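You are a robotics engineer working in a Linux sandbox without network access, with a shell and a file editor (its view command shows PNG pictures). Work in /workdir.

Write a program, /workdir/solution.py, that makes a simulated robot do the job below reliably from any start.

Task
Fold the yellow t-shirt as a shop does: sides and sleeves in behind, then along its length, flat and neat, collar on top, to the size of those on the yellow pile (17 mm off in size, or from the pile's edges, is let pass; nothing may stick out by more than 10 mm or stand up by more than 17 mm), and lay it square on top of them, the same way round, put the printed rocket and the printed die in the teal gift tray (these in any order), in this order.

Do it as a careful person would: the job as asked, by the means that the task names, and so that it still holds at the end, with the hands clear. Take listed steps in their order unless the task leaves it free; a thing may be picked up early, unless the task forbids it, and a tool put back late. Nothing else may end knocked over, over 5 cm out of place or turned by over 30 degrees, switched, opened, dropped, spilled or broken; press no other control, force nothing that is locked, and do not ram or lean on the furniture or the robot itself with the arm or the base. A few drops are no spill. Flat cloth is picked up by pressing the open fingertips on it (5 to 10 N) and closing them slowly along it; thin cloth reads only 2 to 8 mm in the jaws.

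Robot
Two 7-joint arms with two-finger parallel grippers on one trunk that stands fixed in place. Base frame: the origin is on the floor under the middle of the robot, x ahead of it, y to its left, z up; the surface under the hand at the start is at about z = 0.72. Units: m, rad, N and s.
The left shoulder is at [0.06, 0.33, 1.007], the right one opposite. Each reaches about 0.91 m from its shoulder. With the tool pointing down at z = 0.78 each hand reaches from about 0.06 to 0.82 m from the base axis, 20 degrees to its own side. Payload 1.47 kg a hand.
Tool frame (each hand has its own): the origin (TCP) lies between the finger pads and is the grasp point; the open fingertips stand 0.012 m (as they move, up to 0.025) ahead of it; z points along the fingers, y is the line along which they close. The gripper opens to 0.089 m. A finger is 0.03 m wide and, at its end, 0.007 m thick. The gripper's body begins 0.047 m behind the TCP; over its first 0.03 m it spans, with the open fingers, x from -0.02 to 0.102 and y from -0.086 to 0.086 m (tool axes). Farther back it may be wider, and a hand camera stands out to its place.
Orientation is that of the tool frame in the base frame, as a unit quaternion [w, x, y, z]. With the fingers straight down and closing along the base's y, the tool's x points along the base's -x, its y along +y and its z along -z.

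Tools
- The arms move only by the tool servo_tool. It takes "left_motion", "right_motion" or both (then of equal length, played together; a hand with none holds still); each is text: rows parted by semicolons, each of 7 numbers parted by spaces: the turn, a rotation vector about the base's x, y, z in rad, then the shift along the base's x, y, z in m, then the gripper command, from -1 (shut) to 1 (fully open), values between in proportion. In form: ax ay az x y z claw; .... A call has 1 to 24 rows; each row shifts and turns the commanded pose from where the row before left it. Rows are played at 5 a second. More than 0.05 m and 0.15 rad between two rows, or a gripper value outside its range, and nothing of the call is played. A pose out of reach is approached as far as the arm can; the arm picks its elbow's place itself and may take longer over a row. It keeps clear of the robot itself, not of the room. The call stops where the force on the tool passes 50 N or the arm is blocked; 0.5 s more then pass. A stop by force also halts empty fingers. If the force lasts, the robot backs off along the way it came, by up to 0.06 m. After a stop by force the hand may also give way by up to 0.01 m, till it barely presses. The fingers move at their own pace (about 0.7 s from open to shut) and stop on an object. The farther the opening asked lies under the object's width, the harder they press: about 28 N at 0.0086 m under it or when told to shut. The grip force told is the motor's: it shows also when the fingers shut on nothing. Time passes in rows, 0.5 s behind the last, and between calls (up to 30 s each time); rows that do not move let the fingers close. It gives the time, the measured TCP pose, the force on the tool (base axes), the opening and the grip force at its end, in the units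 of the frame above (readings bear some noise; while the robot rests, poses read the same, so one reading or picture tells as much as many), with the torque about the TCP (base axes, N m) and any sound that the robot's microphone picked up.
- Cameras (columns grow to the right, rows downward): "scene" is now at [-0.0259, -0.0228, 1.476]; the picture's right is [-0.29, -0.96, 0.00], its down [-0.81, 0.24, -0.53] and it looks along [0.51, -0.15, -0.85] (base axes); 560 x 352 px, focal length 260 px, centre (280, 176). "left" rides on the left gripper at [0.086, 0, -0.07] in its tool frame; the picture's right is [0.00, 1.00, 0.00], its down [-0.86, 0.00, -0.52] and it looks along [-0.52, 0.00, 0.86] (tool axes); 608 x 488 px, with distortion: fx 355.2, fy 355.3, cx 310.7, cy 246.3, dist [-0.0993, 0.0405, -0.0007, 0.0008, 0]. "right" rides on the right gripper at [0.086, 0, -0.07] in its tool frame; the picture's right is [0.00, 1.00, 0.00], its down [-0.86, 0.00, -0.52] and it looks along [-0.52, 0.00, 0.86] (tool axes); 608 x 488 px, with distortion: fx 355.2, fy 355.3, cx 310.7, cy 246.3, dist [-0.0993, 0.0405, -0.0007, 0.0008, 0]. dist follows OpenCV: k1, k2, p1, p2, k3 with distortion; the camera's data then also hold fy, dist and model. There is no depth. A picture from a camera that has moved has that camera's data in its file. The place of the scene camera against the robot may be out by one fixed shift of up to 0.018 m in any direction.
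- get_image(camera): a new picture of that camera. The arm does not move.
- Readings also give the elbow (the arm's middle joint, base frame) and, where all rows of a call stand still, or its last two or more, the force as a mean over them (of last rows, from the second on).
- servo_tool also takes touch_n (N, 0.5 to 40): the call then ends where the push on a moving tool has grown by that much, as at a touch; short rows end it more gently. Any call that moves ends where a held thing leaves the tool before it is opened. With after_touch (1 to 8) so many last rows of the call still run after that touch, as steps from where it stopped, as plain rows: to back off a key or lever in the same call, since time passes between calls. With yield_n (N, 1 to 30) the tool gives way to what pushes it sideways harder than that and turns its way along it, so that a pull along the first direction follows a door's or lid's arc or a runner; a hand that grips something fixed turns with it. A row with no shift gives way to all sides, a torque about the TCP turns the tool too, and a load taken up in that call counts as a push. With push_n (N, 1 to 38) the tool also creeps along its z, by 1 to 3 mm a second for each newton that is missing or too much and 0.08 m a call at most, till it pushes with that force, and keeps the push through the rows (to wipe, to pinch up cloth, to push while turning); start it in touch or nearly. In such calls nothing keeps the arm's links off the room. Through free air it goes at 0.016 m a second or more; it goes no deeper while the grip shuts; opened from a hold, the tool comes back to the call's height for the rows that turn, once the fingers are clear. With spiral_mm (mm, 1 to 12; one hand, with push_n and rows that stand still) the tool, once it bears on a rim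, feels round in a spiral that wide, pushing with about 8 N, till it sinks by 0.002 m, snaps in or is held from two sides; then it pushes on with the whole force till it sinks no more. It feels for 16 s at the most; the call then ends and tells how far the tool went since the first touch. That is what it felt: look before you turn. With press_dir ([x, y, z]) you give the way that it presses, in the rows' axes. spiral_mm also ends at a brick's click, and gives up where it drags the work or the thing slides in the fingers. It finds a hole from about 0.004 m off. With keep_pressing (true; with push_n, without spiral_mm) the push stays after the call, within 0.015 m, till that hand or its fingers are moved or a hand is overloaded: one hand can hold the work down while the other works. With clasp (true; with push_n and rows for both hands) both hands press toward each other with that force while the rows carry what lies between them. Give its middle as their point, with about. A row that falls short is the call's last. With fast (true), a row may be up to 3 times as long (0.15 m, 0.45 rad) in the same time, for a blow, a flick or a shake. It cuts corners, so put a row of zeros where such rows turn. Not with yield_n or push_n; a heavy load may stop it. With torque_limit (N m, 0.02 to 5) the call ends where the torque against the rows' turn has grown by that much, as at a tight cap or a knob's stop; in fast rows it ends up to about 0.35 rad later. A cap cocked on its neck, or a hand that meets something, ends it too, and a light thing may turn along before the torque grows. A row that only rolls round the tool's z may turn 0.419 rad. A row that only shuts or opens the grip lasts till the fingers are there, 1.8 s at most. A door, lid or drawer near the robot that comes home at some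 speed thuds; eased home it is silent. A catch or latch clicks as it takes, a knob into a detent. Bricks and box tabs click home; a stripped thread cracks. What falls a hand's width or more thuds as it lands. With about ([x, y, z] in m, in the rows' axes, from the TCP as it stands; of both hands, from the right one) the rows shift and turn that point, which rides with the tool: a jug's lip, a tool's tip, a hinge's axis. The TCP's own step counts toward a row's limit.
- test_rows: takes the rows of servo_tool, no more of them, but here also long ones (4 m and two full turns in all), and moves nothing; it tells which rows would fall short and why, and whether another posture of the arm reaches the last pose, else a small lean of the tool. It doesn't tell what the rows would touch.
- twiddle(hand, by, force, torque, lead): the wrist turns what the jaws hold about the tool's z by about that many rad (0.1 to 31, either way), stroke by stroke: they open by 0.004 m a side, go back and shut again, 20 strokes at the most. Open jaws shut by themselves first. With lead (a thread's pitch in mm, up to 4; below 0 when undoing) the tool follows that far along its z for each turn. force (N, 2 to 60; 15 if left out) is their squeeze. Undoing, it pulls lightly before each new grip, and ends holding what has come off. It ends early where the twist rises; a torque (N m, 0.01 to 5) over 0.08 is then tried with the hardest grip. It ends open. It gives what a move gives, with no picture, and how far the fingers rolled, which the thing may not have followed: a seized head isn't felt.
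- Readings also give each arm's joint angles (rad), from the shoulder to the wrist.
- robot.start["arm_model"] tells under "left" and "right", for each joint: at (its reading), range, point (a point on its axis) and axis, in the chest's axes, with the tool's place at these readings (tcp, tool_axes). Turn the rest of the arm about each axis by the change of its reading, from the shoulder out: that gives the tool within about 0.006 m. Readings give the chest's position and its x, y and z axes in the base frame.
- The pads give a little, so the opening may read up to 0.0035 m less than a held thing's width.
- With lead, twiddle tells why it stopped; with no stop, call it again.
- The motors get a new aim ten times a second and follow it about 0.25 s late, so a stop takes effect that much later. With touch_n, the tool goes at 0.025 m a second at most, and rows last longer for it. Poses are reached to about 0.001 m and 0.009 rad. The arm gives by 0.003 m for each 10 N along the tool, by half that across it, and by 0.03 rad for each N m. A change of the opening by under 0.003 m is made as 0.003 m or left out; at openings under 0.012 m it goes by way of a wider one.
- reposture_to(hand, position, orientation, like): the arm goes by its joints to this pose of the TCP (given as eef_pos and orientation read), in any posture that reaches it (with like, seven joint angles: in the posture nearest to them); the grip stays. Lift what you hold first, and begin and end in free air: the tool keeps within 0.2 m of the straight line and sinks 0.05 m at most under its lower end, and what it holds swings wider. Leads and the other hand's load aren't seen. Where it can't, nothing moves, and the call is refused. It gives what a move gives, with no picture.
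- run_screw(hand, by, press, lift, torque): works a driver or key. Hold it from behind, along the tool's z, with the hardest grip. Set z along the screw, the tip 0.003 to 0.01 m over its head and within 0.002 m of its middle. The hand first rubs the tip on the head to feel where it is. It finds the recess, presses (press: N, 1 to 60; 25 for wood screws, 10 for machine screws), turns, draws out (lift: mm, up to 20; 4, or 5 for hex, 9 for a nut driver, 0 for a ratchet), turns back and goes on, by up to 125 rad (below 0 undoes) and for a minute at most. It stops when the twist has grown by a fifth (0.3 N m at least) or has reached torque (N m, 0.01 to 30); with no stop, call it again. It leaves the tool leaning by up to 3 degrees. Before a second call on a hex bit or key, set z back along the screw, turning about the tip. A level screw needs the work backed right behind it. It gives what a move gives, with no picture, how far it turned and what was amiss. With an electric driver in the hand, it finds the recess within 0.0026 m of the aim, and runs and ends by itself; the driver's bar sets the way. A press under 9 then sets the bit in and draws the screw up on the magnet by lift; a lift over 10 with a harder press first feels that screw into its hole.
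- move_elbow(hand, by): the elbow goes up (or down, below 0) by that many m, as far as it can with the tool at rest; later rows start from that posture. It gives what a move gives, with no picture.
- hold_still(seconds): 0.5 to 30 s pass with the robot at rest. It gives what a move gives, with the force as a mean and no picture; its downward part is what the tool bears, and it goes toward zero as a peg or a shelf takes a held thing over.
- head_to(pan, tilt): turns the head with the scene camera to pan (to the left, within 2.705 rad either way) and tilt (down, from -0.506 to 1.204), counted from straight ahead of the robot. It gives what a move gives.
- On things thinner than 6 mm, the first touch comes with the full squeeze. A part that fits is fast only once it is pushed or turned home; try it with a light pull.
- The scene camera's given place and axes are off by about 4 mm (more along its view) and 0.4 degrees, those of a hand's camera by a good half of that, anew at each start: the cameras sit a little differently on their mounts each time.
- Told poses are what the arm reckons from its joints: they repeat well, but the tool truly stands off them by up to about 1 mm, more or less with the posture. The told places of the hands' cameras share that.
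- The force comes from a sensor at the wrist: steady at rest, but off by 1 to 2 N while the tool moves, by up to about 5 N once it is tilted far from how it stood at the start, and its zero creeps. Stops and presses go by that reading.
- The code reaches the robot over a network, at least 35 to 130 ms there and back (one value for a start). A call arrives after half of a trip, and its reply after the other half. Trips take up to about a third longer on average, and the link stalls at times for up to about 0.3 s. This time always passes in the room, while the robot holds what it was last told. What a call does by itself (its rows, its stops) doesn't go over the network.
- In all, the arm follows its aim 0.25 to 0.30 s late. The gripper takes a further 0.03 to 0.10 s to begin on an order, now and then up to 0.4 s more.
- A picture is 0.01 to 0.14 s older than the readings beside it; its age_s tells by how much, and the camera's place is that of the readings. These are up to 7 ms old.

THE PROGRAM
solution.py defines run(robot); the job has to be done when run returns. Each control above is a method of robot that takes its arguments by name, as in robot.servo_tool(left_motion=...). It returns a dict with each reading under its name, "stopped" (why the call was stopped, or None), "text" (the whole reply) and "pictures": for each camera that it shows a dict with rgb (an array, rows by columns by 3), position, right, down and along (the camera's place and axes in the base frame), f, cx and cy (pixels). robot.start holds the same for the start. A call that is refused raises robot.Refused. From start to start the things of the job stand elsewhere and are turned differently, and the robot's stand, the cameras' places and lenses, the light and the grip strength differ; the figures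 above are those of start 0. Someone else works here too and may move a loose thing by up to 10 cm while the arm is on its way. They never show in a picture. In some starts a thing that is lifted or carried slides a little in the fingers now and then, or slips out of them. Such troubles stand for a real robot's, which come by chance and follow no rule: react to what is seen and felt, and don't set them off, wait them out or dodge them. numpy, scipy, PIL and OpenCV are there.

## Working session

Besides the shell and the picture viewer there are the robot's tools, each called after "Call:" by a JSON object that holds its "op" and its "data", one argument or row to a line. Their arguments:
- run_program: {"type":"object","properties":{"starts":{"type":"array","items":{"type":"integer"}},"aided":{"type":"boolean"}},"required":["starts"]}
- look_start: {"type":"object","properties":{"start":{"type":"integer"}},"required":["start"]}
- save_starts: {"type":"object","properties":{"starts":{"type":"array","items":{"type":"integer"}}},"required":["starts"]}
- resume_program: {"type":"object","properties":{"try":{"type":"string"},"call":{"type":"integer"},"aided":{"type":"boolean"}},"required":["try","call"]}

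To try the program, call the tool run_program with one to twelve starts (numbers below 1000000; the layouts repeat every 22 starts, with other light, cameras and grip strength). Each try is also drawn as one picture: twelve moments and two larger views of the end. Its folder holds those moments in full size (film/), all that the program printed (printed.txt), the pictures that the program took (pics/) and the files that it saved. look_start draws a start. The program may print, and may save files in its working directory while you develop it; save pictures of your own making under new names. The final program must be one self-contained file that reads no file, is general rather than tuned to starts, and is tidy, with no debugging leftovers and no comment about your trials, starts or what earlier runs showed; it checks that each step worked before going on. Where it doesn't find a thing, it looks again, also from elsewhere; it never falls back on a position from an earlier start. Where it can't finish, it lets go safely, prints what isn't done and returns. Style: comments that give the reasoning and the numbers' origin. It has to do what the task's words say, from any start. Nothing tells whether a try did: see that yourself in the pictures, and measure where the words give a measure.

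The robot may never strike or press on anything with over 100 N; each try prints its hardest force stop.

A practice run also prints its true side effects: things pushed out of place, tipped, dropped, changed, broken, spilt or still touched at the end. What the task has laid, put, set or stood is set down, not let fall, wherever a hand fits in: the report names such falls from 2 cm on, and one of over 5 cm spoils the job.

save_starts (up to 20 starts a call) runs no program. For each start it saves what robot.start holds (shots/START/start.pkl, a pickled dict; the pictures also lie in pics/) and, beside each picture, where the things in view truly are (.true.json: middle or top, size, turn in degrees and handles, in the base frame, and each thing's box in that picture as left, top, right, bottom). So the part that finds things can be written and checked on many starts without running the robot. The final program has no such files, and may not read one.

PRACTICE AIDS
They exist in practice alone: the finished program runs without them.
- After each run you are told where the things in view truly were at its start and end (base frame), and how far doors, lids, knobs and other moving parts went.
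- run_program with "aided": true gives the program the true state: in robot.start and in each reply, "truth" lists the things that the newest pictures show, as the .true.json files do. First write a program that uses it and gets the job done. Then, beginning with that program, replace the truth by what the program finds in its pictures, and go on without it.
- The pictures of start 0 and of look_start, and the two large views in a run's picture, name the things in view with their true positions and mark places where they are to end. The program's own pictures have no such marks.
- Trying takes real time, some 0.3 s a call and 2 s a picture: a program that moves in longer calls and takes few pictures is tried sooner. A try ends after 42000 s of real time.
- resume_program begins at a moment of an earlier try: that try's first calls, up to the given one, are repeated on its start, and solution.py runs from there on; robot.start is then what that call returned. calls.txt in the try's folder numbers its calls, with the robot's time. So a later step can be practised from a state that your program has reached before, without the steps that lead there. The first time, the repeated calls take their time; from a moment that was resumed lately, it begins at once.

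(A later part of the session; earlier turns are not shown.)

```bash
cd /workdir; sed -n 1,480p src/c_steps.py
```

```text
# -------------------------------------------------------------------------------- the table

# The shirt is 0.332 wide and 0.443 long, up to the collar's tips, which stand 0.015 beyond the
# shoulders. Those on the pile are 0.189 by 0.229 at the most, and the two are 0.042 high.
PILE_WIDTH, PILE_LENGTH, PILE_TOP = 0.189, 0.229, 0.042
LAID_TOP = PILE_TOP + 0.012 # where the outline of a third shirt on the pile lies
WIDTH = 0.177               # between the side folds; their curl adds 8 mm
LAYER = 0.0009              # what one layer of the shirt adds to the jaws' opening
ROOM = {'pile': 0.025, 'die': 0.035, 'tray': 0.035, 'rocket': 0.06}     # kept free round the cloth


class Layout:
    """Where everything lies, from four pictures by the hands' cameras."""

    def __init__(self, rig):
        for height, aside in ((0.52, 0.33), (0.56, 0.24), (0.48, 0.42)):
            shots = []
            for x, tilt in ((0.48, 0.2), (0.66, 0.5)):
                rig.travel({hand: camera_pose(hand, vec(x, aside * np.sign(SHOULDER[hand][1])), height, 0, tilt)
                            for hand in HANDS})
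                shots += [rig.picture(hand) for hand in HANDS]
            if self.take_from(shots) and self.pile.mean(0)[1] > 0:
                rig.set_mirror(-int(rig.mirror[1]))
                for shot in shots:
                    shot.update({name: shot[name] * (1, -1, 1) for name in ('position', 'right', 'down', 'along')})
            if self.take_from(shots):
                break
        else:
            raise Trouble('the spread shirt and the pile were not both found')
        # The cloth has to be kept clear of the small things, so none of them may stay unseen.
        for name, outline in self.things.items():
            if outline is None:
                self.things[name] = find(rig, name)

    def take_from(self, shots):
        outlines = sorted(yellow_map(shots, 0.004), key=area_of, reverse=True)
        # Spread out, the shirt covers four times what a folded one does.
        if len(outlines) < 2 or not 0.015 < area_of(outlines[1]) < 0.5 * area_of(outlines[0]):
            return False
        self.shirt = FlatShirt(outlines[0])
        self.collar_inner = not self.shirt.collar_far       # the inner hand takes the near end
        near = outlines[1].mean(0)
        self.pile = max(yellow_map(shots, PILE_TOP / 2), key=lambda outline: depth_inside(outline, near))
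        self.things = {name: best_sighting(shots, name) for name in THINGS}
        self.edge = near_edge(shots, self.shirt.outline[:, 0].min())
        return True

    def obstacles(self):
        return {**self.things, 'pile': self.pile}

    def small_things(self):
        return np.concatenate(list(self.things.values()))


def find(rig, name, near=None):
    """A small thing's outline from close and straight above. Where it isn't, looks wider, then all over."""
    def look(xy, height):
        shot = rig.look(xy, height, INNER, azimuth(xy - SHOULDER[INNER]), 0.45)
        return best_sighting([shot], name)

    places = [] if near is None else [(near, 0.25), (near, 0.45)]
    places += [(vec(x, y), 0.45) for y in (0.12, 0.38, -0.1) for x in (0.66, 0.42)]
    for xy, height in places:
        outline = look(xy, height)
        for _ in range(3):
            if outline is None:
                break
            if height < 0.3 and norm(outline.mean(0) - xy) < 0.03:
                return outline
            xy, height = outline.mean(0), 0.25
            outline = look(xy, height)
    raise Trouble(f'the {name} was not found')


def see_cloth(rig, near, height, camera, heading, tilt=0.35):
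    """A picture of the cloth at that place, from the height `camera`, and its outline. Where it isn't,
    a wide look from higher up and nearer the robot's middle tells where to go."""
    shot = rig.look(near, camera, OUTER, heading, tilt)
    try:
        return shot, yellow_outline(shot, near, height)
    except Trouble:
        near = yellow_outline(rig.look((near + vec(0.45, -0.3)) / 2, 0.55), near, height, 0.25).mean(0)
    shot = rig.look(near, camera, OUTER, heading, tilt)
    return shot, yellow_outline(shot, near, height)


def strain(hand, xy, height=0.0):
    """By how much the place lies outside what the hand reaches with its fingers straight down."""
    distance = wrist_distance(hand, pose(xy, height, 0))
    return max(0.0, distance - WRIST_FARTHEST, WRIST_NEAREST + 0.02 - distance)


def plan_place(shape, obstacles, edge, collar_inner):
    """Where to lay the turned shirt: the middle of its fold line, and that line's way outward.

    `shape` is its outline, along and across that line. It must keep clear of the other things,
    and lie so that the inner hand reaches the grips that follow.
    """
    cell, corner = 0.002, vec(-0.5, -0.3)
    free = cv2.fillPoly(np.ones((500, 500), np.uint8), [((shape - corner) / cell).astype(np.int32)], 0)
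    clearance = cell * (cv2.distanceTransform(free, cv2.DIST_L2, 5) - cv2.distanceTransform(1 - free, cv2.DIST_L2, 5))
    inner_end = shape[:, 0].min()
    second_grip = shape[np.argmax(shape[:, 1])] if collar_inner else shape[np.argmax(shape @ (-1, 1))]

    def crowding(middle, along):
        total = 0.0
        for name, outline in obstacles.items():
            local = (outline[::3] - middle) @ np.stack([along, left_of(along)], 1)
            column, row = np.clip((local - corner) / cell, 0, 499).astype(int).T
            total += max(0.0, ROOM[name] - clearance[row, column].min())
        return total

    def cost(place):
        middle, along = place

        def at(s, t):
            return middle + along * s + left_of(along) * t
        overhang = max(0.0, edge + 0.035 - at(inner_end, 0)[0], edge + 0.035 - at(-inner_end, 0)[0])
        return (20 * (crowding(middle, along) + overhang)
                + strain(INNER, at(*second_grip)) + strain(INNER, at(0, WIDTH - 0.02))
                + strain(OUTER, at(-inner_end, -0.04)) + strain(OUTER, at(0, 0.02))
                + 0.4 * abs(at(inner_end, WIDTH / 2)[1] - 0.04) + 0.06 * abs(along[0]) + 0.1 * abs(middle[0] - 0.35))

    return min(((vec(x, y), unit(np.radians(angle))) for x in np.arange(0.33, 0.42, 0.015)
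                for y in np.arange(-0.34, -0.1, 0.008) for angle in range(-100, -74, 5)), key=cost)


# ------------------------------------------------------------------------------- pinching cloth

class Grip:
    """A pinch: one fingertip stays on the cloth at `anchor`, the other gathers `width` of cloth
    toward it, going the way `toward`. Where the anchor stands on `layers` of cloth and the gathering
    finger on the table, a tilt keeps both down."""

    def __init__(self, hand, anchor, toward, width, camera, layers=2, tilt=0.0):
        self.hand, self.anchor, self.toward, self.camera = hand, anchor, toward, camera
        self.width, self.layers, self.tilt = min(width, OPEN - 0.003), layers, tilt
        q = self.closed_by(0)
        q[3] = yaw_for(hand, q[:2], camera)
        # Leaning along the fingertips' edge keeps both of them on the cloth. It starts 3 mm clear.
        self.pose = within_reach(hand, q, left_of(toward))
        self.pose[2] += 0.003 + FINGER_WIDTH / 2 * abs(self.pose[4:6] @ left_of(toward))

    def greater(self):
        """A grip that starts farther out and ends deeper in, for a layer that this one missed."""
        return Grip(self.hand, self.anchor + 0.006 * self.toward, self.toward, self.width + 0.011, self.camera,
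                    self.layers, self.tilt)

    def closed_by(self, part):
        """The pose that rests on whichever finger meets something first."""
        width = self.width * (1 - part)
        gap, slope = width / np.cos(self.tilt), np.sin(self.tilt)
        height = max(self.layers * LAYER - gap / 2 * slope, (gap / 2 + FINGER_END) * slope)
        return pose(self.anchor - self.toward * width / 2, height - drawn_back(gap), 0, self.toward * self.tilt, gap)

    def closing(self, q):
        """The rows that shut the hand from q. The last two give the fingers time to come home."""
        return [shifted(q + self.closed_by(part) - self.closed_by(0), gap=self.closed_by(part)[6] * (part < 0.9))
                for part in (0.18, 0.36, 0.54, 0.72, 0.9, 0.93, 0.96)]


def edge_grip(hand, edge, inward, depth, camera, layers=2, tilt=0.1):
    """A grip on an edge: the gathering finger starts on the table, 12 mm off it, and takes all layers."""
    return Grip(hand, edge + inward * depth, inward, depth + 0.012, camera, layers, tilt)


def beside(grip):
    """Where a hand waits for its grip: on its own side of it, and over everything on the table."""
    return shifted(grip.pose, (0, 0.1 * np.sign(SHOULDER[grip.hand][1])), height=0.14)


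def hover(rig, *grips):
    rig.travel({grip.hand: beside(grip) for grip in grips})
    rig.move({grip.hand: [within_reach(grip.hand, shifted(grip.pose, height=0.11)), shifted(grip.pose, up=0.05)]
              for grip in grips})
    rig.aim_at_measured(*(grip.hand for grip in grips))


def pinch(rig, *grips, wanted=1, fewest=1):
    """Presses with 7 N, closes slowly and lifts a little. A hand whose opening tells of fewer layers
    than wanted lays them back and tries again; the third time, the fewest will do."""
    grips = {grip.hand: grip for grip in grips}
    for layers in (wanted, wanted, fewest):
        rig.move({hand: grip.pose for hand, grip in grips.items()}, step=0.03)
        # The hands go no deeper while they shut, so the press has to be there first.
        for _ in range(5):
            rig.move({hand: shifted(rig.aim[hand], up=-0.0005) for hand in grips}, rows=3, push_n=7)
            if all(rig.read(hand, 'contact_force')[2] > 4 for hand in grips):
                break
        rig.move({hand: grip.closing(rig.aim[hand]) for hand, grip in grips.items()}, push_n=7)
        rig.move({hand: shifted(rig.aim[hand], up=0.025) for hand in grips}, step=0.015)
        grips = {hand: grip.greater() for hand, grip in grips.items() if not rig.holds(hand, layers * LAYER)}
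        if not grips:
            return
        rig.move({hand: shifted(rig.aim[hand], -0.008 * grip.toward, up=-0.012) for hand, grip in grips.items()},
                 step=0.015)
        let_go(rig, {hand: -grip.toward for hand, grip in grips.items()}, rise=False)
        rig.move({hand: shifted(grip.pose, up=0.05) for hand, grip in grips.items()}, rows=2)
    put_down(rig)
    raise Missed('a pinch did not take the cloth')


def take_corners(rig, outline, ahead, depth, cameras, layers, lean, **counts):
    """Pinches both corners of the end from which the cloth goes `ahead`, `depth` from its very tip.

    A fingertip that isn't flat on the table rides over the lowest layers. Side by side the hands can't
    both stand upright, so they pinch in turn, and the first leans out of the second's way.
    """
    left = left_of(ahead)
    line = (outline @ ahead).min() + depth
    sides = span(outline, left, -line)
    grips = {}
    for hand, lane in ((INNER, sides[1] - 0.017), (OUTER, sides[0] + 0.017)):       # the finger's full width on it
        edge = span(outline, ahead, lane, 0.009)[0]
        grips[hand] = edge_grip(hand, ahead * edge + left * lane, ahead, line - edge, cameras[hand], layers)
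    rig.travel({INNER: beside(grips[INNER]), OUTER: shifted(beside(grips[OUTER]), -0.04 * left)})
    hover(rig, grips[INNER])
    pinch(rig, grips[INNER], **counts)
    rig.move({INNER: shifted(rig.aim[INNER], up=-0.005, lean=ahead * grips[INNER].tilt - left * lean)})
    hover(rig, grips[OUTER])
    pinch(rig, grips[OUTER], **counts)
    return Pair(rig)


def put_down(rig):
    """Lowers whatever is held till it touches or is just over the table, lets go and rises."""
    holding = [hand for hand in HANDS if rig.aim[hand][6] < LAYER]
    if holding:
        rig.move({hand: within_reach(hand, shifted(rig.aim[hand], height=0.012)) for hand in holding},
                 step=0.02, touch_n=4)
        rig.move({hand: shifted(rig.aim[hand], gap=min(OPEN, rig.read(hand, 'opening') + 0.02)) for hand in holding},
                 rows=3)
    rig.rise(*HANDS)


def let_go(rig, ways, stroke=0.035, lift=0.02, gap=0.025, rise=True):
    """Opens to `gap` and draws off low, so that the finger behind strokes the pinched edge down."""
    paths = {}
    for hand, way in ways.items():
        # However wide the jaws open, that finger goes back no farther, and no higher, than at 25 mm.
        q, more = rig.aim[hand], (gap - 0.025) / 2
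        opened = shifted(q, way * more, up=0.003 + more * (q[4:6] @ way) - drawn_back(gap), gap=gap)
        paths[hand] = [q + (opened - q) * part for part in (1 / 3, 2 / 3, 1)]
        paths[hand].append(within_reach(hand, shifted(opened, way * stroke, up=lift - 0.003)))
    rig.move(paths, step=0.022)
    if rise:
        rig.rise(*ways)


def carry(rig, paths, aside=None, **options):
    """Moves the hands with their cloth. Given `aside`, the inner hand gains reach by leaning that way only."""
    rig.move({hand: [within_reach(hand, q, aside if hand == INNER else None) for q in path]
              for hand, path in paths.items()}, **options)
    if not all(rig.holds(hand) for hand in paths):
        raise Trouble('the cloth slipped from the fingers')


class Pair:
    """Both hands as one: they keep their distance, and their yaw against the line between them."""

    def __init__(self, rig):
        inner, outer = rig.aim[INNER], rig.aim[OUTER]
        self.middle, self.half = (inner[:2] + outer[:2]) / 2, norm(outer[:2] - inner[:2]) / 2
        self.angle = azimuth(outer[:2] - inner[:2])
        self.yaws = {INNER: inner[3], OUTER: outer[3]}

    def paths(self, *stations):
        """Each station: middle, height, angle of the line from the inner hand to the outer, lean, splay."""
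        return {hand: [pose(middle + sign * self.half * unit(angle), height, self.yaws[hand] + wrap(angle - self.angle),
                            lean - sign * splay * unit(angle)) for middle, height, angle, lean, splay in stations]
                for hand, sign in ((INNER, -1), (OUTER, 1))}


NO_LEAN = vec(0, 0)


# ---------------------------------------------------------------------------------- the folds

def take_fold_line(rig, shirt, points):
    """Pinches the spread shirt at both points. If the far one is out of reach, or the arms would
    meet there, the inner hand first draws the shirt nearer by its own."""
    def grip(hand, point):
        return Grip(hand, point - 0.02 * shirt.inward, -shirt.inward, 0.04, azimuth(shirt.axis))

    near = grip(INNER, points[INNER])
    rig.travel({OUTER: shifted(rig.parked(OUTER), (0, -0.1))})
    hover(rig, near)
    if not lies_there(rig.picture(INNER), 'yellow', shirt.outline, 0.004, points[INNER]):
        put_down(rig)
        raise Missed('the shirt does not lie where it was seen')
    pinch(rig, near)
    draw = vec(0, 0)
    while strain(OUTER, points[OUTER] + draw) > 0.01 and (points[INNER] + draw)[0] > 0.30:
        draw -= 0.005 * shirt.axis
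    # The wrist leans to its own side, out from under the other forearm.
    lean = vec(0, -np.clip((-0.04 - points[INNER][1]) * 4, 0, 0.6))
    carry(rig, {INNER: [shifted(rig.aim[INNER], draw, height=0.02, lean=lean)]}, step=0.025)

    # The far end follows only part of the way, so it is looked for anew.
    rig.travel({OUTER: camera_pose(OUTER, points[OUTER] + draw - vec(0.02, 0), 0.34, 0, 0.5)})
    outline = yellow_outline(rig.picture(OUTER), shirt.centre + draw, 0.004)
    patch = shirt.outline[np.linalg.norm(shirt.outline - points[OUTER], axis=1) < 0.11]
    shift, gap = shift_onto(patch, outline, draw)
    if gap > 0.012:
        put_down(rig)
        raise Missed('the shirt does not lie flat where it is to be pinched')
    far = grip(OUTER, points[OUTER] + shift)
    hover(rig, far)
    pinch(rig, far)


def turn_over(rig):
    """Lays the shirt on its face with the first side folded onto its back. Gives the layout, the
    middle of that fold and its way outward."""
    layout = Layout(rig)
    shirt = layout.shirt
    # Half the folded width from the middle line, and 10 to 15 mm more, which the fold's curl takes up.
    lines = {INNER: shirt.middle + 0.098, OUTER: shirt.middle + 0.105}
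    line = (lines[INNER] + lines[OUTER]) / 2
    near, far = span(shirt.outline, shirt.axis, line)
    points = {INNER: shirt.axis * (near + 0.02) + shirt.inward * lines[INNER],
              OUTER: shirt.axis * (far - 0.02) + shirt.inward * lines[OUTER]}
    across = line - shirt.outline @ shirt.inward
    hang = across.max()
    # On the folded side the hands need 0.07 to draw off.
    shape = np.stack([shirt.outline @ shirt.axis - (near + far) / 2, np.where(across > 0, across, -0.07)], 1)
    middle, along = plan_place(shape, layout.obstacles(), layout.edge, layout.collar_inner)
    away, angle = left_of(along), azimuth(along)

    take_fold_line(rig, shirt, points)
    pair = Pair(rig)
    end = middle - 0.018 * away      # the fold comes to lie that far behind the fingertips
    top = end + away * (hang + 0.036)
    carry(rig, pair.paths((pair.middle, 0.05, pair.angle, NO_LEAN, 0),
                          (pair.middle + 0.25 * (top - pair.middle) + (0, -0.03), hang, -0.6, vec(0.25, -0.1), 0),
                          (top, hang - 0.014, angle, 0.7 * away, 0)))
    # Coming down at 45 degrees lays the cloth out behind the hands, neither dragged nor heaped.
    carry(rig, pair.paths((end + 0.03 * away, 0.03, angle, NO_LEAN, 0), (end + 0.015 * away, 0.02, angle, NO_LEAN, 0),
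                          (end, 0.013, angle, NO_LEAN, 0)))
    let_go(rig, {hand: -away for hand in HANDS})
    return layout, middle, along


def fit_side(outline, along, first, last, side):
    """The near (0) or far (1) side of the cloth between two places along it: a point and its way."""
    away = left_of(along)
    s = np.linspace(first, last, 12)
    t = [span(outline, away, -at)[side] for at in s]
    slope, start = np.polyfit(s, t, 1)
    return along * s.mean() + away * (start + slope * s.mean()), unit(azimuth(along) + np.arctan(slope))


def arc(q, end, height, rise, lean):
    """Half a turn of a flap: from q up by `rise` and over to `end`."""
    path = []
    for angle in np.linspace(0, PI, 9)[1:]:
        part = (1 - np.cos(angle)) / 2
        path.append(shifted(q, (end - q[:2]) * part, up=(height - q[2]) * part + rise * abs(np.sin(angle)) ** 0.8,
                            lean=q[4:6] + (lean - q[4:6]) * part))
    return path


def fold_second_side(rig, layout, middle, along):
    """Turns the far side and its sleeve over the back, by the hem's corner and the sleeve's tip."""
    outline = see_cloth(rig, middle + left_of(along) * 0.15, 0.007, 0.5, azimuth(left_of(along)))[1]
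    s = outline @ along
    fold, along = fit_side(outline, along, s.min() + 0.06, s.max() - 0.06, 0)
    away = left_of(along)
    to_hem = along if layout.collar_inner else -along
    hem = span(outline, to_hem, (fold + away * 0.21) @ left_of(to_hem), 0.01)[1]
    corner = to_hem * (hem - 0.017) + away * span(outline, away, to_hem * (hem - 0.017) @ left_of(away))[1]
    tip = outline[np.argmax(outline @ away)] + 0.006 * to_hem
    # By the shirt's size, the hem's corner should be 0.25 from the fold and the sleeve's tip 0.34.
    if not (0.22 < (corner - fold) @ away < 0.28 and 0.30 < (tip - fold) @ away < 0.38):
        raise Trouble('the turned shirt does not lie flat')
    hem_hand, sleeve_hand = (OUTER, INNER) if layout.collar_inner else (INNER, OUTER)
    # The cameras face each other: that way the last joints stay in the middle of their range.
    camera = {INNER: azimuth(along), OUTER: azimuth(-along)}
    # Short pinches, as a long one would stay turned back.
    grips = (edge_grip(hem_hand, corner, -away, 0.022, camera[hem_hand]),
             edge_grip(sleeve_hand, tip - 0.002 * away, -away, 0.024, camera[sleeve_hand]))
    hover(rig, *grips)
    pinch(rig, *grips)
    paths = {}
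    # Each corner goes to its mirror image in the fold, less some slack for the curl. The hem is made the
    # narrower end, as it will lie hidden under the collar. The sleeve comes to lie on the other one, and
    # is eased toward the collar so that it doesn't pull its shoulder in.
    for hand, slack, height, aside in ((hem_hand, -0.001, 0.016, 0.001), (sleeve_hand, 0.012, 0.022, 0.009)):
        q = rig.aim[hand]
        flap = (q[:2] - fold) @ away - WIDTH - 0.003
        end = q[:2] - away * (2 * flap - slack) - to_hem * aside
        paths[hand] = arc(q, end, height, 0.55 * flap - 0.012, away * 0.3)
    carry(rig, paths)
    let_go(rig, {hand: -away for hand in HANDS})
    return fold + away * WIDTH / 2, along


# How far the collar's tips go past the hem, which hides it. Where the hem is laid on top, the shirt is
# turned over later; that shifts the hem 22 mm toward the collar, of which the towing gives back 10.
COLLAR_PAST_HEM = {'collar on top': 0.04, 'hem on top': 0.043}


def fold_in_length(rig, layout, middle, along):
    """Turns the inner end over onto the outer one; gives the middle of the result and its way outward."""
    collar_inner = layout.collar_inner
    outline = see_cloth(rig, middle + vec(0.01, 0), 0.008, 0.42, azimuth(left_of(along)))[1]
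    s = outline @ along
    near, near_way = fit_side(outline, along, s.min() + 0.05, s.max() - 0.05, 0)
    far, far_way = fit_side(outline, along, s.min() + 0.05, s.max() - 0.05, 1)
    along = unit(azimuth(near_way + far_way))
    away = left_of(along)
    if abs((far - near) @ away - WIDTH) > 0.035:
        raise Trouble('the sides are not folded in to the width of the pile')
    # At the shoulders the turned-in flaps end 0.03 short of the collar's tips, so the pinch goes deeper.
    depth = 0.057 if collar_inner else 0.031
    pair = take_corners(rig, outline, along, depth, {INNER: azimuth(away), OUTER: azimuth(-away)}, 4, 0.24, wanted=3.3)
    pair.half += 0.003      # a slack end would sag into a crease
    stub = pair.middle @ along - (outline @ along).min()
    # The fold comes to lie 0.05 behind where the hands are, and the finger that tows it needs 0.045
    # more. Where something stands there, all that follows is done farther out.
    room = gap_to_box(layout.small_things(), pair.middle, along, 0, 0.08)
    start = pair.middle + along * np.clip(0.095 - room, 0, 0.035)
    skew = wrap(pair.angle - azimuth(-away))

    def station(base, ahead, height, over, lean=0.0, splay=0.1, nearer=0.0):
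        """`over` goes from -1 to 1 as the end turns over, which mirrors the line of the hands."""
        return (base + along * ahead - away * nearer, height, azimuth(-away) - skew * over,
                along * lean - away * 3 * nearer, splay)

    # Drawing the shirt inward first brings its outer end within the inner hand's reach. The raised
    # half then hangs slack. Its upper sleeve droops and swings toward the far side; from hands that
    # pass nearer to the robot, it still lands inside.
    nearer = 0.035 if collar_inner else 0.0
    carry(rig, pair.paths(station(start, -0.01, 0.07, -1), station(start, -0.06, 0.135, -1),
                          station(start, -0.14, 0.17, -1, splay=0.15, nearer=0.2 * nearer)), step=0.035)
    goal, top = (start + along * 0.17, 0.2) if collar_inner else (start + along * 0.162, 0.192)
    carry(rig, pair.paths(station(goal, -0.25, top, 0, nearer=nearer),
                          station(goal, -0.18, top - 0.024, 0.3, nearer=nearer),
                          station(goal, -0.11, 0.1, 1, nearer=0.4 * nearer)), step=0.04)

    # Each hand's camera now sees the outer end and its own side of it.
    seen = {hand: yellow_outline(rig.picture(hand), goal - along * 0.04, 0.008) for hand in HANDS}
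    end = max((outline @ along).max() for outline in seen.values())
    sides = span(seen[OUTER], away, 0.05 - end)[0], span(seen[INNER], away, 0.05 - end)[1]
    past = COLLAR_PAST_HEM['collar on top'] if collar_inner else -COLLAR_PAST_HEM['hem on top']
    goal = along * (end + past - stub) + away * np.mean(sides)
    carry(rig, pair.paths(station(goal, -0.03, 0.05, 1, -0.15), station(goal, 0, 0.026, 1, -0.3)), step=0.03)
    let_go(rig, {hand: along for hand in HANDS}, min(stub + 0.006, 0.052))
    return goal - along * 0.1, along


# ----------------------------------------------------------------------------------- the pile

def see_pile(rig, near, collar=None, height=PILE_TOP - 0.008):
    """The pile from straight above, where its sides add nothing to its outline."""
    for _ in range(3):
        shot, outline = see_cloth(rig, near, height, 0.38, azimuth(near - SHOULDER[OUTER]), 0.45)
        middle = box_of(outline, unit(0))[0]
        if norm(middle - near) < 0.03:
            break
        near = middle
    mark = print_of(shot, outline, height)
    if mark is None:
        raise Trouble('no print is seen on top of the pile')
    # The neck leaves the collar's end bare, so the print lies toward the fold.
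    return Pile(*box_of(outline, middle - mark if collar is None else collar), mark)


def see_folded(rig, middle, way):
    """The folded shirt on the table: its outline, and its box, whose axis lies nearest to `way`."""
    outline = see_cloth(rig, middle + vec(0.01, 0), 0.009, 0.36, azimuth(middle - SHOULDER[OUTER]), 0.4)[1]
    box = box_of(outline, way)
    if max(abs(box[2] - PILE_LENGTH), abs(box[3] - PILE_WIDTH)) > 0.045:
        raise Trouble('the shirt is not folded to the size of those on the pile')
    return outline, box


def gap_to_box(points, middle, axis, length, width):
    """How far the nearest of the points is outside the rectangle; below 0 inside."""
```

```bash
cd /workdir; sed -n 481,980p src/c_steps.py; cat src/harness.py
```

```text
    gaps = abs((points - middle) @ np.stack([axis, left_of(axis)], 1)) - (length / 2, width / 2)
    return float((np.linalg.norm(np.maximum(gaps, 0), axis=1) + np.minimum(gaps.max(1), 0)).min())


def misfit(hand, q):
    """By how much the pose is too far for the arm, and by how much too near."""
    distance = wrist_distance(hand, q)
    return max(0.0, distance - WRIST_FARTHEST), max(0.0, WRIST_NEAREST + 0.015 - distance)


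SPLAY = 0.15                # hands a folded shirt's width apart lean out, or the one would meet the other's camera


def laying(pile, length, stub=0.075, skew=0.0):
    """The hands' way over the pile, for a shirt held `stub` from its open end.

    The fold hangs down behind the pile's edge, which sweeps it back as the hands go on: set straight
    down, it would tuck under. The last stretch is low and draws the shirt straight.
    """
    facing = np.sign(pile.collar[0])
    angle = azimuth(left_of(pile.collar) * -facing) - skew * facing
    hang, edge = length - stub + 0.005, -PILE_LENGTH / 2
    end = length / 2 - stub + (0.01 if facing > 0 else 0.006)      # a shirt that is turned over loses more to slack
    return [(pile.middle + pile.collar * ahead, PILE_TOP + height, angle, -pile.collar * lean, SPLAY)
            for ahead, height, lean in ((edge - 0.02, hang + 0.03, 0.15), (edge - 0.02, hang - 0.017, 0.15),
                                        (edge + 0.035, hang - 0.027, 0.15), (edge + 0.09, hang - 0.075, 0.15),
                                        (end - 0.04, 0.05, 0.2), (end, 0.02, 0.3))]


def stations_for(pile, length, edge):
    """Places for the pile where both hands can lay the shirt on it, each with its cost, the best first."""
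    facing = np.sign(pile.collar[0])
    found = []
    for angle in np.radians(np.arange(-10, 26, 7)):
        for x in np.arange(max(0.41, edge + 0.135), 0.55, 0.02):
            for y in np.arange(-0.48, -0.27, 0.015):
                place = Pile(vec(x, y), unit(angle) * facing)
                cost = (0.04 * abs(wrap(azimuth(place.collar) - azimuth(pile.collar)))
                        + 0.03 * norm(place.middle - pile.middle))
                way = laying(place, length)
                for (middle, height, line, lean, splay), weight in ((way[0], 0.4), (way[-1], 1.0)):
                    for hand, sign in ((INNER, -1), (OUTER, 1)):
                        q = pose(middle + sign * 0.075 * unit(line), height, 0, lean - sign * splay * unit(line))
                        cost += weight * sum(misfit(hand, q))
                found.append((cost, place))
    return sorted(found, key=lambda pair: pair[0])


def towing(hitch, heading, goal, slip, pull):
    """Places and headings of the fold's middle that turn the folded shirt like a trailer.

    A 0.18 by 0.22 plate that is pulled sideways at one end turns about a point 0.17 from that end
    (its centre of percussion). The pull is `slip` off its heading; a straight one smooths it at the end.
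    """
    step = (heading - goal) / 8
    path = []
    for _ in range(8):
        hitch = hitch + unit(heading - step / 2 - slip) * 0.17 * step / np.sin(slip)
        heading -= step
        path.append((hitch, heading))
    return path + [(hitch + unit(goal) * pull, goal)]


def plan_swing(box, pile, obstacles, edge):
    """How to tow the folded shirt so that its open end faces the robot, and where the pile then goes."""
    middle, to_fold, length, width = box
    stations = stations_for(pile, length, edge)
    behind = length / 2 - 0.02
    plans = []
    for slip in np.radians((60, 68, 76, 84)):
        for goal in np.radians((0, 12, 24)):
            for pull in np.arange(0.03, 0.17, 0.02):
                path = towing(middle + to_fold * behind, azimuth(to_fold), goal, slip, pull)
                boxes = [(hitch - unit(heading) * behind, unit(heading), length, width) for hitch, heading in path]
                crowding = sum(max(0.0, ROOM[name] - 0.015 - min(gap_to_box(outline[::3], *box) for box in boxes))
                               for name, outline in obstacles.items())
                end, ahead = boxes[-1][:2]
                cost = 20 * crowding + 0.02 * (slip + goal + pull) + strain(OUTER, path[-1][0])
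                for hand, side in ((INNER, 1), (OUTER, -1)):
                    corner = end - ahead * (length / 2 - 0.05) + left_of(ahead) * 0.075 * side
                    cost += 2 * sum(misfit(hand, pose(corner, 0.01, 0, ahead * 0.1)))
                # The fingers need 0.03 more before the open end.
                taken = rectangle(end - ahead * 0.015, ahead, length + 0.03, width)
                for extra, station in stations:
                    if gap_to_box(taken, station.middle, station.collar, pile.length, pile.width) > 0.035:
                        plans.append((cost + extra, path, station))
                        break
    if not plans:
        raise Trouble('there is no room for the pile beside the folded shirt')
    return min(plans, key=lambda plan: plan[0])[1:]


def swing_round(rig, outline, box, path):
    """Tows the folded shirt by the middle of its fold; gives where it then lies, and the way of its fold."""
    middle, to_fold, length, _ = box
    lane = middle @ left_of(to_fold)
    edge = to_fold * span(outline, to_fold, lane)[1] + left_of(to_fold) * lane
    grip = edge_grip(OUTER, edge, -to_fold, 0.03, azimuth(to_fold) - PI / 2, layers=4, tilt=0.25)
    hover(rig, grip)
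    pinch(rig, grip, wanted=3.5)
    q = rig.aim[OUTER]
    carry(rig, {OUTER: [pose(hitch, 0.016, q[3] + heading - azimuth(to_fold), -0.15 * unit(heading))
                        for hitch, heading in path]}, step=0.02)
    hitch, heading = path[-1]
    let_go(rig, {OUTER: unit(heading)})
    return hitch - unit(heading) * (length / 2 - 0.02), unit(heading)


CLEAR = 0.014               # between the pile and the fingers as they come down
EASY_PUSH = 0.02            # the cost of a push that is short and well within reach


class Push:
    """Pushing the pile at its foot with both open fingers, on one of its four sides (0: behind the
    fold, counted to the left). It goes `distance` and turns by `turn` on the way."""

    def __init__(self, pile, side, distance, turn):
        self.pile, self.side, self.distance, self.turn = pile, side, distance, turn
        self.heading = azimuth(pile.collar) + side * PI / 2
        self.half = (pile.width if side % 2 else pile.length) / 2 + 0.005       # the outline is of its rounded top
        self.inward = unit(self.heading)[1] > 0.5
        # The camera is on the side away from the shoulder, which rises when the hand leans for reach.
        # Pushing inward, it only may stand out behind if the hand leans far over the pile anyway.
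        self.camera_behind = False
        start = self.pose(0, CLEAR)
        self.camera_behind = bool(start[4:6] @ unit(self.heading) < -0.2 if self.inward else
                                  unit(self.heading + turn / 2) @ (start[:2] - SHOULDER[OUTER]) < 0)

    def pile_at(self, part):
        return Pile(self.pile.middle + unit(self.heading + self.turn * part / 2) * self.distance * part,
                    unit(azimuth(self.pile.collar) + self.turn * part), self.pile.length, self.pile.width)

    def pose(self, part, back=0.0):
        way, midway = unit(self.heading + self.turn * part), self.heading + self.turn / 2
        xy = self.pile_at(part).middle - way * (self.half + 0.014 + back)      # half a finger's width behind
        # Leading with their tips, the fingers push the lowest shirt, which is 21 mm thick, and the hand
        # stays over the shirt on top. From outside they lean less, as furniture stands by the table.
        q = pose(xy, 0.004 - (TIP_NARROW - TIP_WIDE), 0, way * (0.08 if self.inward else 0.15), OPEN)
        if self.inward and self.camera_behind:
            q[4:6] = way * min(0.08, 4 * self.distance * part - 0.45)
        q = within_reach(OUTER, q, way)
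        lean = q[4:6] @ way
        q[3] = yaw_for(OUTER, xy, midway + PI * self.camera_behind) + self.turn * (part - 0.5)
        return shifted(q, way * (lean * (TIP_NARROW - TIP_WIDE) + min(0.0, lean) * (0.03 if back > 0 else 0.012)),
                       up=0.015 * abs(np.sin(lean)) + (TIP_NARROW - TIP_WIDE) * (1 - np.cos(lean)))

    def cost(self, obstacles):
        total = EASY_PUSH + 0.05 * self.distance + 0.2 * max(0.0, abs(self.turn) - 0.05 - 4 * self.distance)
        for q in (self.pose(0, CLEAR), self.pose(1)):
            # Fingers that trail their tips push the upper shirt first.
            total += 0.3 * max(0.0, 0.05 - q[4:6] @ unit(self.heading)) + 0.1 * max(0.0, norm(q[4:6]) - 0.15)
            total += 20 * max(0.0, misfit(OUTER, q)[0] - 0.008)
            total += 20 * max(0.0, 0.008 - gap_to_box(obstacles, q[:2], unit(self.heading), 0.03, 0.11))
        gap = min(gap_to_box(obstacles, pile.middle, pile.collar, pile.length, pile.width)
                  for pile in map(self.pile_at, (0.25, 0.5, 0.75, 1)))
        return total + 20 * max(0.0, 0.02 - gap)


def next_push(pile, goal, obstacles, bounds, tolerance):
    """The first of up to three pushes, sideways, lengthwise and on sideways, that take the pile to the
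    goal, or None. An error of `tolerance` weighs as much as one easy push; a hard one has to mend more."""
    turn = wrap(azimuth(goal.collar) - azimuth(pile.collar))
    plans = []
    for early in np.linspace(0, 1, 11):     # the part of the sideways way that is gone first
        lengths = vec(1, 1, 1)
        for _ in range(6):                  # each push takes the share of the turn that its length is of the whole
            shares = (abs(lengths) + 1e-6) / (abs(lengths) + 1e-6).sum()
            angles = azimuth(pile.collar) + turn * (np.cumsum(shares) - shares / 2) + (PI / 2, 0, PI / 2)
            lengths = np.linalg.solve([np.cos(angles), np.sin(angles), (1 - early, 0, -early)],
                                      [*(goal.middle - pile.middle), 0])
        legs = [(side + 2 * (length < 0), abs(length), turn * share)
                for side, length, share in zip((1, 0, 1), lengths, shares)]
        costs, at = [], pile
        for leg in legs:
            push = Push(at, *leg)
            at = push.pile_at(1)
            costs.append(push.cost(obstacles) + 20 * np.maximum(bounds - at.middle, 0).sum())
        for made in itertools.product((False, True), repeat=3):
            left = np.where(made, 0, lengths)
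            error = np.hypot(left[0] + left[2], left[1])
            plans.append((np.dot(made, costs) + EASY_PUSH * (error / tolerance) ** 2,
                          next(itertools.compress(legs, made), None)))
    leg = min(plans, key=lambda plan: plan[0])[1]
    return leg and Push(pile, *leg)


def make_push(rig, push, slack):
    """Comes down behind the pile, farther back if the fingers land on it, and pushes."""
    for back in (CLEAR, 2 * CLEAR, 3 * CLEAR):
        start = push.pose(0, back)
        rig.travel({OUTER: start})
        rig.move({OUTER: shifted(start, up=0.06)})
        if not rig.move({OUTER: start}, step=0.03, touch_n=6):
            break
    else:
        raise Trouble('the hand finds no room behind the pile')
    rig.move({OUTER: [push.pose(0, 0.006)] + [push.pose(i / 4, -slack) for i in range(5)] + [push.pose(1, 0.015)]},
             step=0.02)


def slide_pile(rig, pile, goal, obstacles, bounds, tolerance, height=PILE_TOP - 0.008):
    """Pushes the pile to the goal, looking after each push; gives where it then stands."""
    slack = np.zeros(4)     # for each side, by how much the last push there fell short
    for _ in range(9):
        push = next_push(pile, goal, obstacles, bounds, tolerance)
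        if push is None:
            break
        way = unit(push.heading + push.turn)
        try:
            make_push(rig, push, slack[push.side])
            expected = push.pile_at(1)
        except OutOfReach:      # the look that follows puts the arm in a better posture
            expected = push.pile_at(np.clip((rig.aim[OUTER] - push.pose(0))[:2] @ way / push.distance, 0, 1))
        rig.rise(OUTER, to=0.15)
        pile = see_pile(rig, expected.middle, expected.collar, height)
        slack[push.side] += np.clip((expected.middle - pile.middle) @ way, -0.012, 0.012)
    return pile


def lay_on_pile(rig, box, pile):
    """Lays the folded shirt on the pile, fold first. Going toward the pile's collar brings its collar on top."""
    outline, (middle, ahead, length, _) = see_folded(rig, *box[:2])
    left, tip = left_of(ahead), (outline @ ahead).min()
    # Pinches on the open end lock every layer if they go well past the hem: it may lie 20 mm farther in
    # than it was laid. Jaws that are over 0.06 wide also keep the tilted hand's lower finger on the table.
    depth = COLLAR_PAST_HEM['hem on top'] + 0.04 if pile.collar[0] > 0 else COLLAR_PAST_HEM['collar on top'] + 0.032
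    # Both cameras face outward: facing inward, the inner one would end under its forearm.
    cameras = dict.fromkeys(HANDS, azimuth(-left))
    pair = take_corners(rig, outline, ahead, depth, cameras, 7, 0.38, wanted=5.7, fewest=3.5)
    pair.half += 0.002
    back = [(pair.middle + ahead * 0.025, 0.08, pair.angle, ahead * 0.2, SPLAY),
            (pair.middle - ahead * 0.012, 0.02, pair.angle, -ahead * 0.3, SPLAY)]

    def give_back(why):
        carry(rig, pair.paths(*back), step=0.025)
        let_go(rig, {hand: -ahead for hand in HANDS})
        raise Missed(why)

    carry(rig, pair.paths(back[0]), step=0.03)
    # The outer camera sees in under the lifted end. A missed shoulder shows there as 3 square cm or more.
    under = ahead * (tip + 0.0225) + left * (middle @ left)
    if yellow_area(rig.picture(OUTER), under, ahead, 0.045, PILE_WIDTH) > 1.2e-4:
        give_back('a layer of the folded shirt stayed on the table')

    # The hands get the same place on the pile as they have on the shirt. It comes to lie turned about its
    # fold by 2 degrees toward the inner hand, so they aim as far the other way.
    inward = left_of(pile.collar) * np.sign(pile.collar[0])
    aim = Pile(pile.middle + inward * ((pair.middle - middle) @ left - 0.004),
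               unit(azimuth(pile.collar - 0.035 * inward)))
    way = laying(aim, length, pair.middle @ ahead - tip, wrap(pair.angle - azimuth(-left)))
    over, clear = way[0][:2]
    lifted = pair.middle + ahead * 0.11
    rising = [(lifted, clear - 0.04, pair.angle, NO_LEAN, SPLAY),
              (lifted + 0.2 * (over - lifted), clear, pair.angle, NO_LEAN, SPLAY)]
    carry(rig, pair.paths(*rising, way[0]), step=0.03, aside=inward)
    # Seen slantwise from here, the print of a pile that nobody has moved is within 8 mm of its place.
    mark = print_of(rig.picture(OUTER), rectangle(pile.middle, pile.collar, PILE_LENGTH, PILE_WIDTH), PILE_TOP - 0.008)
    if mark is None or norm(mark - pile.mark) > 0.02:
        carry(rig, pair.paths(*rising[::-1]), step=0.03, aside=inward)
        give_back('the pile does not stand where it was seen')
< truncated lines 261-280 >
...el({OUTER: over, INNER: rig.parked(INNER)})
    rig.move({OUTER: over})
    rig.move({OUTER: shifted(over, up=-0.05)}, step=0.01, touch_n=force)
    if path[1:]:
        rig.move({OUTER: shifted(rig.aim[OUTER], up=-0.0005)}, rows=3, push_n=force)
        rig.move({OUTER: [rig.aim[OUTER] + q - path[0] for q in path[1:]]}, step=0.006, push_n=force)
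    rig.move({OUTER: shifted(rig.aim[OUTER], height=path[-1][2] + PILE_TOP + 0.05)})


def centre_on_pile(rig, pile):
    """Where the shirt's print isn't over that of the shirt below, draws it there with both fingertips."""
    mark = see_pile(rig, pile.middle, pile.collar, LAID_TOP).mark
    goal = pile.mark + 0.004 * pile.collar      # the new shirt has that much more cloth below its print
    if norm(goal - mark) > 0.007:               # two looks at one print differ by less
        way = unit(azimuth(goal - mark))
        # Cloth follows only a pull, so the fingers go on its leading side.
        press_along(rig, [fingers_at(xy + 0.05 * way, left_of(way), 0.08) for xy in (mark, goal)], 4)


def smooth_shoulders(rig, pile):
    """One fingertip holds the chest. As the jaws open, the other strokes the shoulder flat: 5 mm
    higher, it can't take the load and drag the shirt along."""
    for side in (left_of(pile.collar), -left_of(pile.collar)):
        start, way = pile.middle + pile.collar * 0.015 + side * 0.06, unit(azimuth(pile.collar + 0.12 * side))
        press_along(rig, [fingers_at(start + way * gap / 2, way, gap, np.arcsin(0.005 / (gap + FINGER_END)))
                          for gap in np.linspace(0.02, OPEN - 0.002, 10)], 6)


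def pat_down(rig, pile):
    """Pats down the fold and the sleeves under the chest, four fingertip places across."""
    for ahead, aside in ((0.0, -0.022), (0.0, 0.022), (-0.085, 0.022), (-0.085, -0.022)):
        xy = pile.middle + pile.collar * ahead + left_of(pile.collar) * aside
        press_along(rig, [fingers_at(xy, left_of(pile.collar), OPEN)], 8)


def tidy(rig, pile):
    """Makes the laid shirt neat."""
    for step in (centre_on_pile, smooth_shoulders, centre_on_pile, pat_down):
        try:
            step(rig, pile)
        except OutOfReach:      # the shirt is on the pile all the same, and is looked over afterwards
            rig.rise(OUTER)


def onto_pile(rig, layout, middle, along):
    """Brings shirt and pile together where both hands reach them, then puts the pile back."""
    outline, box = see_folded(rig, middle, -along)
    home = see_pile(rig, layout.pile.mean(0))
    path, station = plan_swing(box, home, layout.obstacles(), layout.edge)
    outline, box = see_folded(rig, *attempt(swing_round, rig, outline, box, path))
    things = layout.small_things()
    # The pile's middle stays well on the table.
    bounds = vec(layout.edge + 0.07, min(home.middle[1], -0.6) - 0.01)
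    pile = home

    def fetch_and_lay():
        nonlocal pile
        pile = see_pile(rig, pile.middle, pile.collar)
        pile = slide_pile(rig, pile, station, np.concatenate([outline, things]), bounds, 0.017)
        # Pushing may have shifted the shirts on each other; the print tells where the top one is.
        to_middle = home.middle - home.mark
        top = Pile(pile.mark + norm(to_middle) * unit(azimuth(to_middle) + azimuth(pile.collar) - azimuth(home.collar)),
                   pile.collar, mark=pile.mark)
        lay_on_pile(rig, box, top)
        tidy(rig, top)

    try:
        attempt(fetch_and_lay)
    except Trouble:
        put_down(rig)
        slide_pile(rig, see_pile(rig, pile.middle, pile.collar), home, things, bounds, 0.015)
        raise
    laid = see_pile(rig, pile.middle, pile.collar, LAID_TOP)
    back = slide_pile(rig, laid, home, things, bounds, 0.007, LAID_TOP)
    if max(laid.length - PILE_LENGTH, laid.width - PILE_WIDTH, norm(laid.mark - pile.mark)) > 0.03:
        raise Trouble('the shirt does not lie square on the pile')
    if norm(back.middle - home.middle) > 0.05:
        raise Trouble('the pile is not back in its place')


# ------------------------------------------------------------------------- the rocket and the die

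TRAY_FLOOR, TRAY_RIM = 0.004, 0.03


def thickest_part(outline):
    """The middle of the greatest circle inside the outline: the rocket's body, without its fins."""
    corner = outline.min(0) - 0.002
    mask = cv2.fillPoly(np.zeros((300, 300), np.uint8), [((outline - corner) / 0.0005).astype(np.int32)], 1)
    depth = cv2.distanceTransform(mask, cv2.DIST_L2, 5)
    rows, columns = np.nonzero(depth > 0.85 * depth.max())
    return corner + 0.0005 * vec(columns.mean(), rows.mean())


def plan_grip(name, outline, others):
    """The open hand's pose round the thing, and how wide that is between the fingers. The hand opens
    wide and takes it by the middle, unless something else leaves no room for that."""
    middle, axis, length, width = box_of(outline, unit(0))
    # The die measures 0.028. The rocket is 0.062 long, and its body is 0.024 thick.
    if name == 'die':
        height, holds = 0.008, [(middle, azimuth(axis) + i * PI / 2, 0.028) for i in range(4)]
    elif max(length, width) > 0.052:        # it lies on its side: take it across, else by nose and tail
        heading, body = azimuth(axis if length > width else left_of(axis)), thickest_part(outline)
        height, holds = 0.005, [(middle, heading + i * PI / 2, 0.062) if i % 2 else (body, heading + i * PI / 2, 0.024)
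                                for i in range(4)]
    else:                                   # it stands: the fingertips stay above its fins
        body = thickest_part(outline)
        height, holds = 0.022, [(body, i * PI / 6, 0.024) for i in range(12)]

    def cost(grip):
        xy, heading, size, spare, off = grip
        room = gap_to_box(others, xy, unit(heading), FINGER_WIDTH, size + spare + 2 * FINGER_END + 0.006)
        return (5 * max(0.0, 0.008 - room) + 0.002 * abs(wrap(heading - azimuth(xy - SHOULDER[INNER])))
                + 0.6 * size - 0.4 * spare + 1.5 * abs(off))

    grips = [(xy + unit(heading) * off, heading, size, spare, off)
             for xy, heading, size in holds for spare in (0.032, 0.016) for off in (0, -0.006, 0.006)]
    xy, heading, size, spare, _ = min(grips, key=cost)
    q = pose(xy, height, yaw_for(INNER, xy, heading), gap=min(OPEN, size + spare))
    q = within_reach(INNER, q, unit(heading))
    return shifted(q, up=FINGER_WIDTH / 2 * norm(q[4:6])), size


def put_in_tray(rig, name, outline, tray, other):
    """Carries the thing low over the table and sets it down in the half of the tray away from the other."""
    def carry_to(q):
        """Whatever is gripped reads over 0.02."""
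        if rig.holds(INNER, 0.012):
            rig.move({INNER: q}, step=0.03)
        if not rig.holds(INNER, 0.012):
            rig.move({INNER: shifted(rig.aim[INNER], up=0.03, gap=0.05)})
            raise Missed(f'the {name} is not in the fingers')

    grip, size = plan_grip(name, outline, np.concatenate([tray, other]))
    over = shifted(grip, height=0.085)
    rig.travel({INNER: over})
    rig.move({INNER: over})
    # Someone may have moved it while the hand was on its way.
    if not any(norm(seen.mean(0) - outline.mean(0)) < 0.015 for seen in sightings(rig.picture(INNER), name)):
        raise Missed(f'the {name} does not stand where it was seen')
    if rig.move({INNER: grip}, step=0.02, touch_n=5):
        raise Missed(f'the fingers met something on their way down to the {name}')
    rig.move({INNER: shifted(grip, gap=size + 0.008)})
    grip = shifted(grip, gap=0)
    rig.move({INNER: grip}, rows=4)
    width = rig.read(INNER, 'opening')

    # The tray is 0.14 by 0.10 inside; the thing keeps 8 mm from its end.
    middle, axis, length, breadth = box_of(tray, unit(0))
    axis = axis if length > breadth else left_of(axis)
    radius = np.linalg.norm(outline - grip[:2], axis=1).max()
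    spot = middle - axis * min(0.036, 0.062 - radius) * np.sign((other.mean(0) - middle) @ axis)
    # The jaws open across the tray, where there is room for them.
    heading = azimuth(axis * np.sign(axis @ (spot - SHOULDER[INNER])))
    turn = yaw_for(INNER, spot, heading) - grip[3]
    lean = unit(azimuth(grip[4:6]) + turn) * norm(grip[4:6])
    down = within_reach(INNER, shifted(grip, spot - grip[:2], up=TRAY_FLOOR, turn=turn, lean=lean), unit(heading))
    # The rocket goes first, so neither has to pass over anything higher than the rim, or can fall far.
    lift = TRAY_RIM + 0.015
    carry_to(shifted(grip, up=lift))
    carry_to(shifted(down, up=lift - TRAY_FLOOR))
    if not lies_there(rig.picture(INNER), 'tray', tray, TRAY_RIM / 2, spot):
        down = grip
        carry_to(shifted(down, up=lift))
    carry_to(shifted(down, up=0.02))
    rig.move({INNER: shifted(down, up=-0.006)}, step=0.005, touch_n=2.5)
    rig.move({INNER: shifted(rig.aim[INNER], up=0.001, gap=min(OPEN, width + 0.018))}, rows=4)
    rig.move({INNER: shifted(rig.aim[INNER], height=0.09)}, step=0.025)


def fill_tray(rig, layout):
    """Looks at all three things before each go, and ends when it sees both in the tray."""
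    places = {name: outline.mean(0) for name, outline in layout.things.items()}
    why = 'it does not stay there'
    for _ in range(10):
        outlines = {name: find(rig, name, places[name]) for name in ('die', 'rocket', 'tray')}
        places = {name: outline.mean(0) for name, outline in outlines.items()}
        outside = [name for name in ('rocket', 'die') if depth_inside(outlines['tray'], places[name]) < 0.012]
        if not outside:
            return
        name, other = ('rocket', 'die') if 'rocket' in outside else ('die', 'rocket')
        try:
            put_in_tray(rig, name, outlines[name], outlines['tray'], outlines[other])
            places[name] = rig.aim[INNER][:2]
        except Missed as missed:
            why = missed
    raise Trouble(f'the {name} was not seen in the tray: {why}')


# ------------------------------------------------------------------------------------ the job

def attempt(step, *arguments):
    """Gives a step that can be tried again three tries."""
    for _ in range(2):
        try:
            return step(*arguments)
        except Missed:
            continue
    return step(*arguments)


def run(robot):
    rig = Rig(robot)
    to_do = ['folding the shirt', 'laying it on the pile', 'putting the rocket and the die in the tray']
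    try:
        layout, *place = attempt(turn_over, rig)
        for fold in (fold_second_side, fold_in_length):
            place = attempt(fold, rig, layout, *place)
        to_do.pop(0)
        onto_pile(rig, layout, *place)
        to_do.pop(0)
        fill_tray(rig, layout)
    except Exception as trouble:        # whatever it was, nothing may be left hanging from the hands
        print(f'Not done: {", ".join(to_do)} ({trouble}).')
        try:
            put_down(rig)
        except (Trouble, robot.Refused) as stuck:
            print(f'The hands could not be cleared ({stuck}).')

# ======================= debug harness (not part of the final program)
import os as _os, sys as _sys, json as _json, time as _time, traceback as _tb
np.set_printoptions(precision=3, suppress=True, linewidth=170)
START = int(_os.getcwd().split('start')[-1].split('_')[0]) if 'start' in _os.getcwd() else 0
_log = open('log.txt', 'w'); _t0 = _time.time(); _n = [0]; _R = []
def say(*a): print(*a, file=_log, flush=True)
def _where():
    names = [f.name for f in _tb.extract_stack() if f.filename.endswith('solution.py') and not f.name.startswith(('_', '<')) and f.name not in ('run', 'move', 'picture', 'servo_tool', 'get_image', 'do_job', 'test_rows', 'attempt', 'fetch_and_lay', 'see_cloth')]
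    return '.'.join(names) or 'layout'
class _Spy:
    def __init__(s, r): s.r = r; s.start = r.start; s.Refused = r.Refused; s.rig = None
    def __getattr__(s, k): return getattr(s.r, k)
    def servo_tool(s, **k):
        L = s.r.servo_tool(**k)
        extra = [l[:260] for l in L['text'].split('\n') if l and not l.startswith(('t:', 'left_', 'right_', 'chest', 'head pan', 'left joints', 'right joints', 'truth'))]
        line = '%5.1f %4.0f %s n=%d' % (L['t'], _time.time() - _t0, _where(), len(next(v for v in k.values()).split(';')))
        if s.rig:
            old = s.rig.reading; s.rig.reading = L
            for h in HANDS:
                if s.rig.side[h] + '_motion' in k:
                    line += '\n      %s %s F=%s o=%s q=%s T=%s' % (h[0], s.rig.measured(h)[:6], s.rig.read(h, 'contact_force'), s.rig.read(h, 'opening'), ' '.join('%.1f' % v for v in s.rig.read(h, 'joint angles')), s.rig.read(h, 'torque'))
            s.rig.reading = old
        say(line, *(['\n   TEXT', extra] if extra else []))
        return L
    def reposture_to(s, **k):
        try: L = s.r.reposture_to(**k)
        except s.Refused as e: say('REPOSTURE refused', _where(), e); raise
        say('%5.1f REPOSTURE' % L['t'], _where(), k['hand'], np.array(k['like']), '->', L[k['hand'] + '_joint angles'], L['stopped']); return L
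    def get_image(s, **k):
        r = s.r.get_image(**k); p = r['pictures'][k['camera']]; _n[0] += 1
        name = 'p%02d_%s' % (_n[0], _where().replace('.look', '').replace('.', '-'))
        cv2.imwrite(name + '.png', p['rgb'][:, :, ::-1])
        d = {a: np.asarray(v).tolist() for a, v in p.items() if a != 'rgb'}; d['truth'] = r.get('truth')
        d['mirror'] = float(s.rig.mirror[1]) if s.rig else 1
        _json.dump(d, open(name + '.json', 'w'))
        say('PIC', name, *[(t['name'][:8], t.get('centre'), t.get('yaw'), t.get('top_z')) for t in r.get('truth') or [] if 't-shirt' in t['name']])
        return r
_init = Rig.__init__
def _rig_init(self, robot):
    _init(self, robot); robot.rig = self; _R.append(self)
Rig.__init__ = _rig_init
def _short(v):
    if isinstance(v, Pile): return 'Pile(%s %.1f %.3f %.3f %s)' % (v.middle, np.degrees(azimuth(v.collar)), v.length, v.width, v.mark)
    if isinstance(v, Push): return 'Push(side %d %.3f %.2f)' % (v.side, v.distance, v.turn)
    if isinstance(v, np.ndarray): return str(v) if v.size < 9 else 'pts(%s)' % v.mean(0)
    if isinstance(v, (list, tuple)): return '[' + ', '.join(map(_short, v[-5:])) + ']'
    if isinstance(v, float): return '%.4f' % v
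    return str(v)[:40]
def _logged(name):
    f = globals()[name]
    def _w(*a, **k):
        r = f(*a, **k); say('LOG', name, _short(r)); return r
    globals()[name] = _w
for _name in 'see_pile see_folded plan_swing next_push plan_place plan_grip yellow_area shift_onto print_of near_edge find'.split(): _logged(_name)
_tinit = Trouble.__init__
def _trouble_init(self, *a):
    _tinit(self, *a); say('TROUBLE', type(self).__name__, a, _where())
    if not _where().endswith('span'): print('  (', type(self).__name__, *a, _where().split('.')[-2:], ')')
Trouble.__init__ = _trouble_init
_put_down = put_down
def put_down(rig):
    if _sys.exc_info()[0]: _tb.print_exc(file=_log)
    _put_down(rig)
_run = run
def run(robot):
    _run(_Spy(robot))
```

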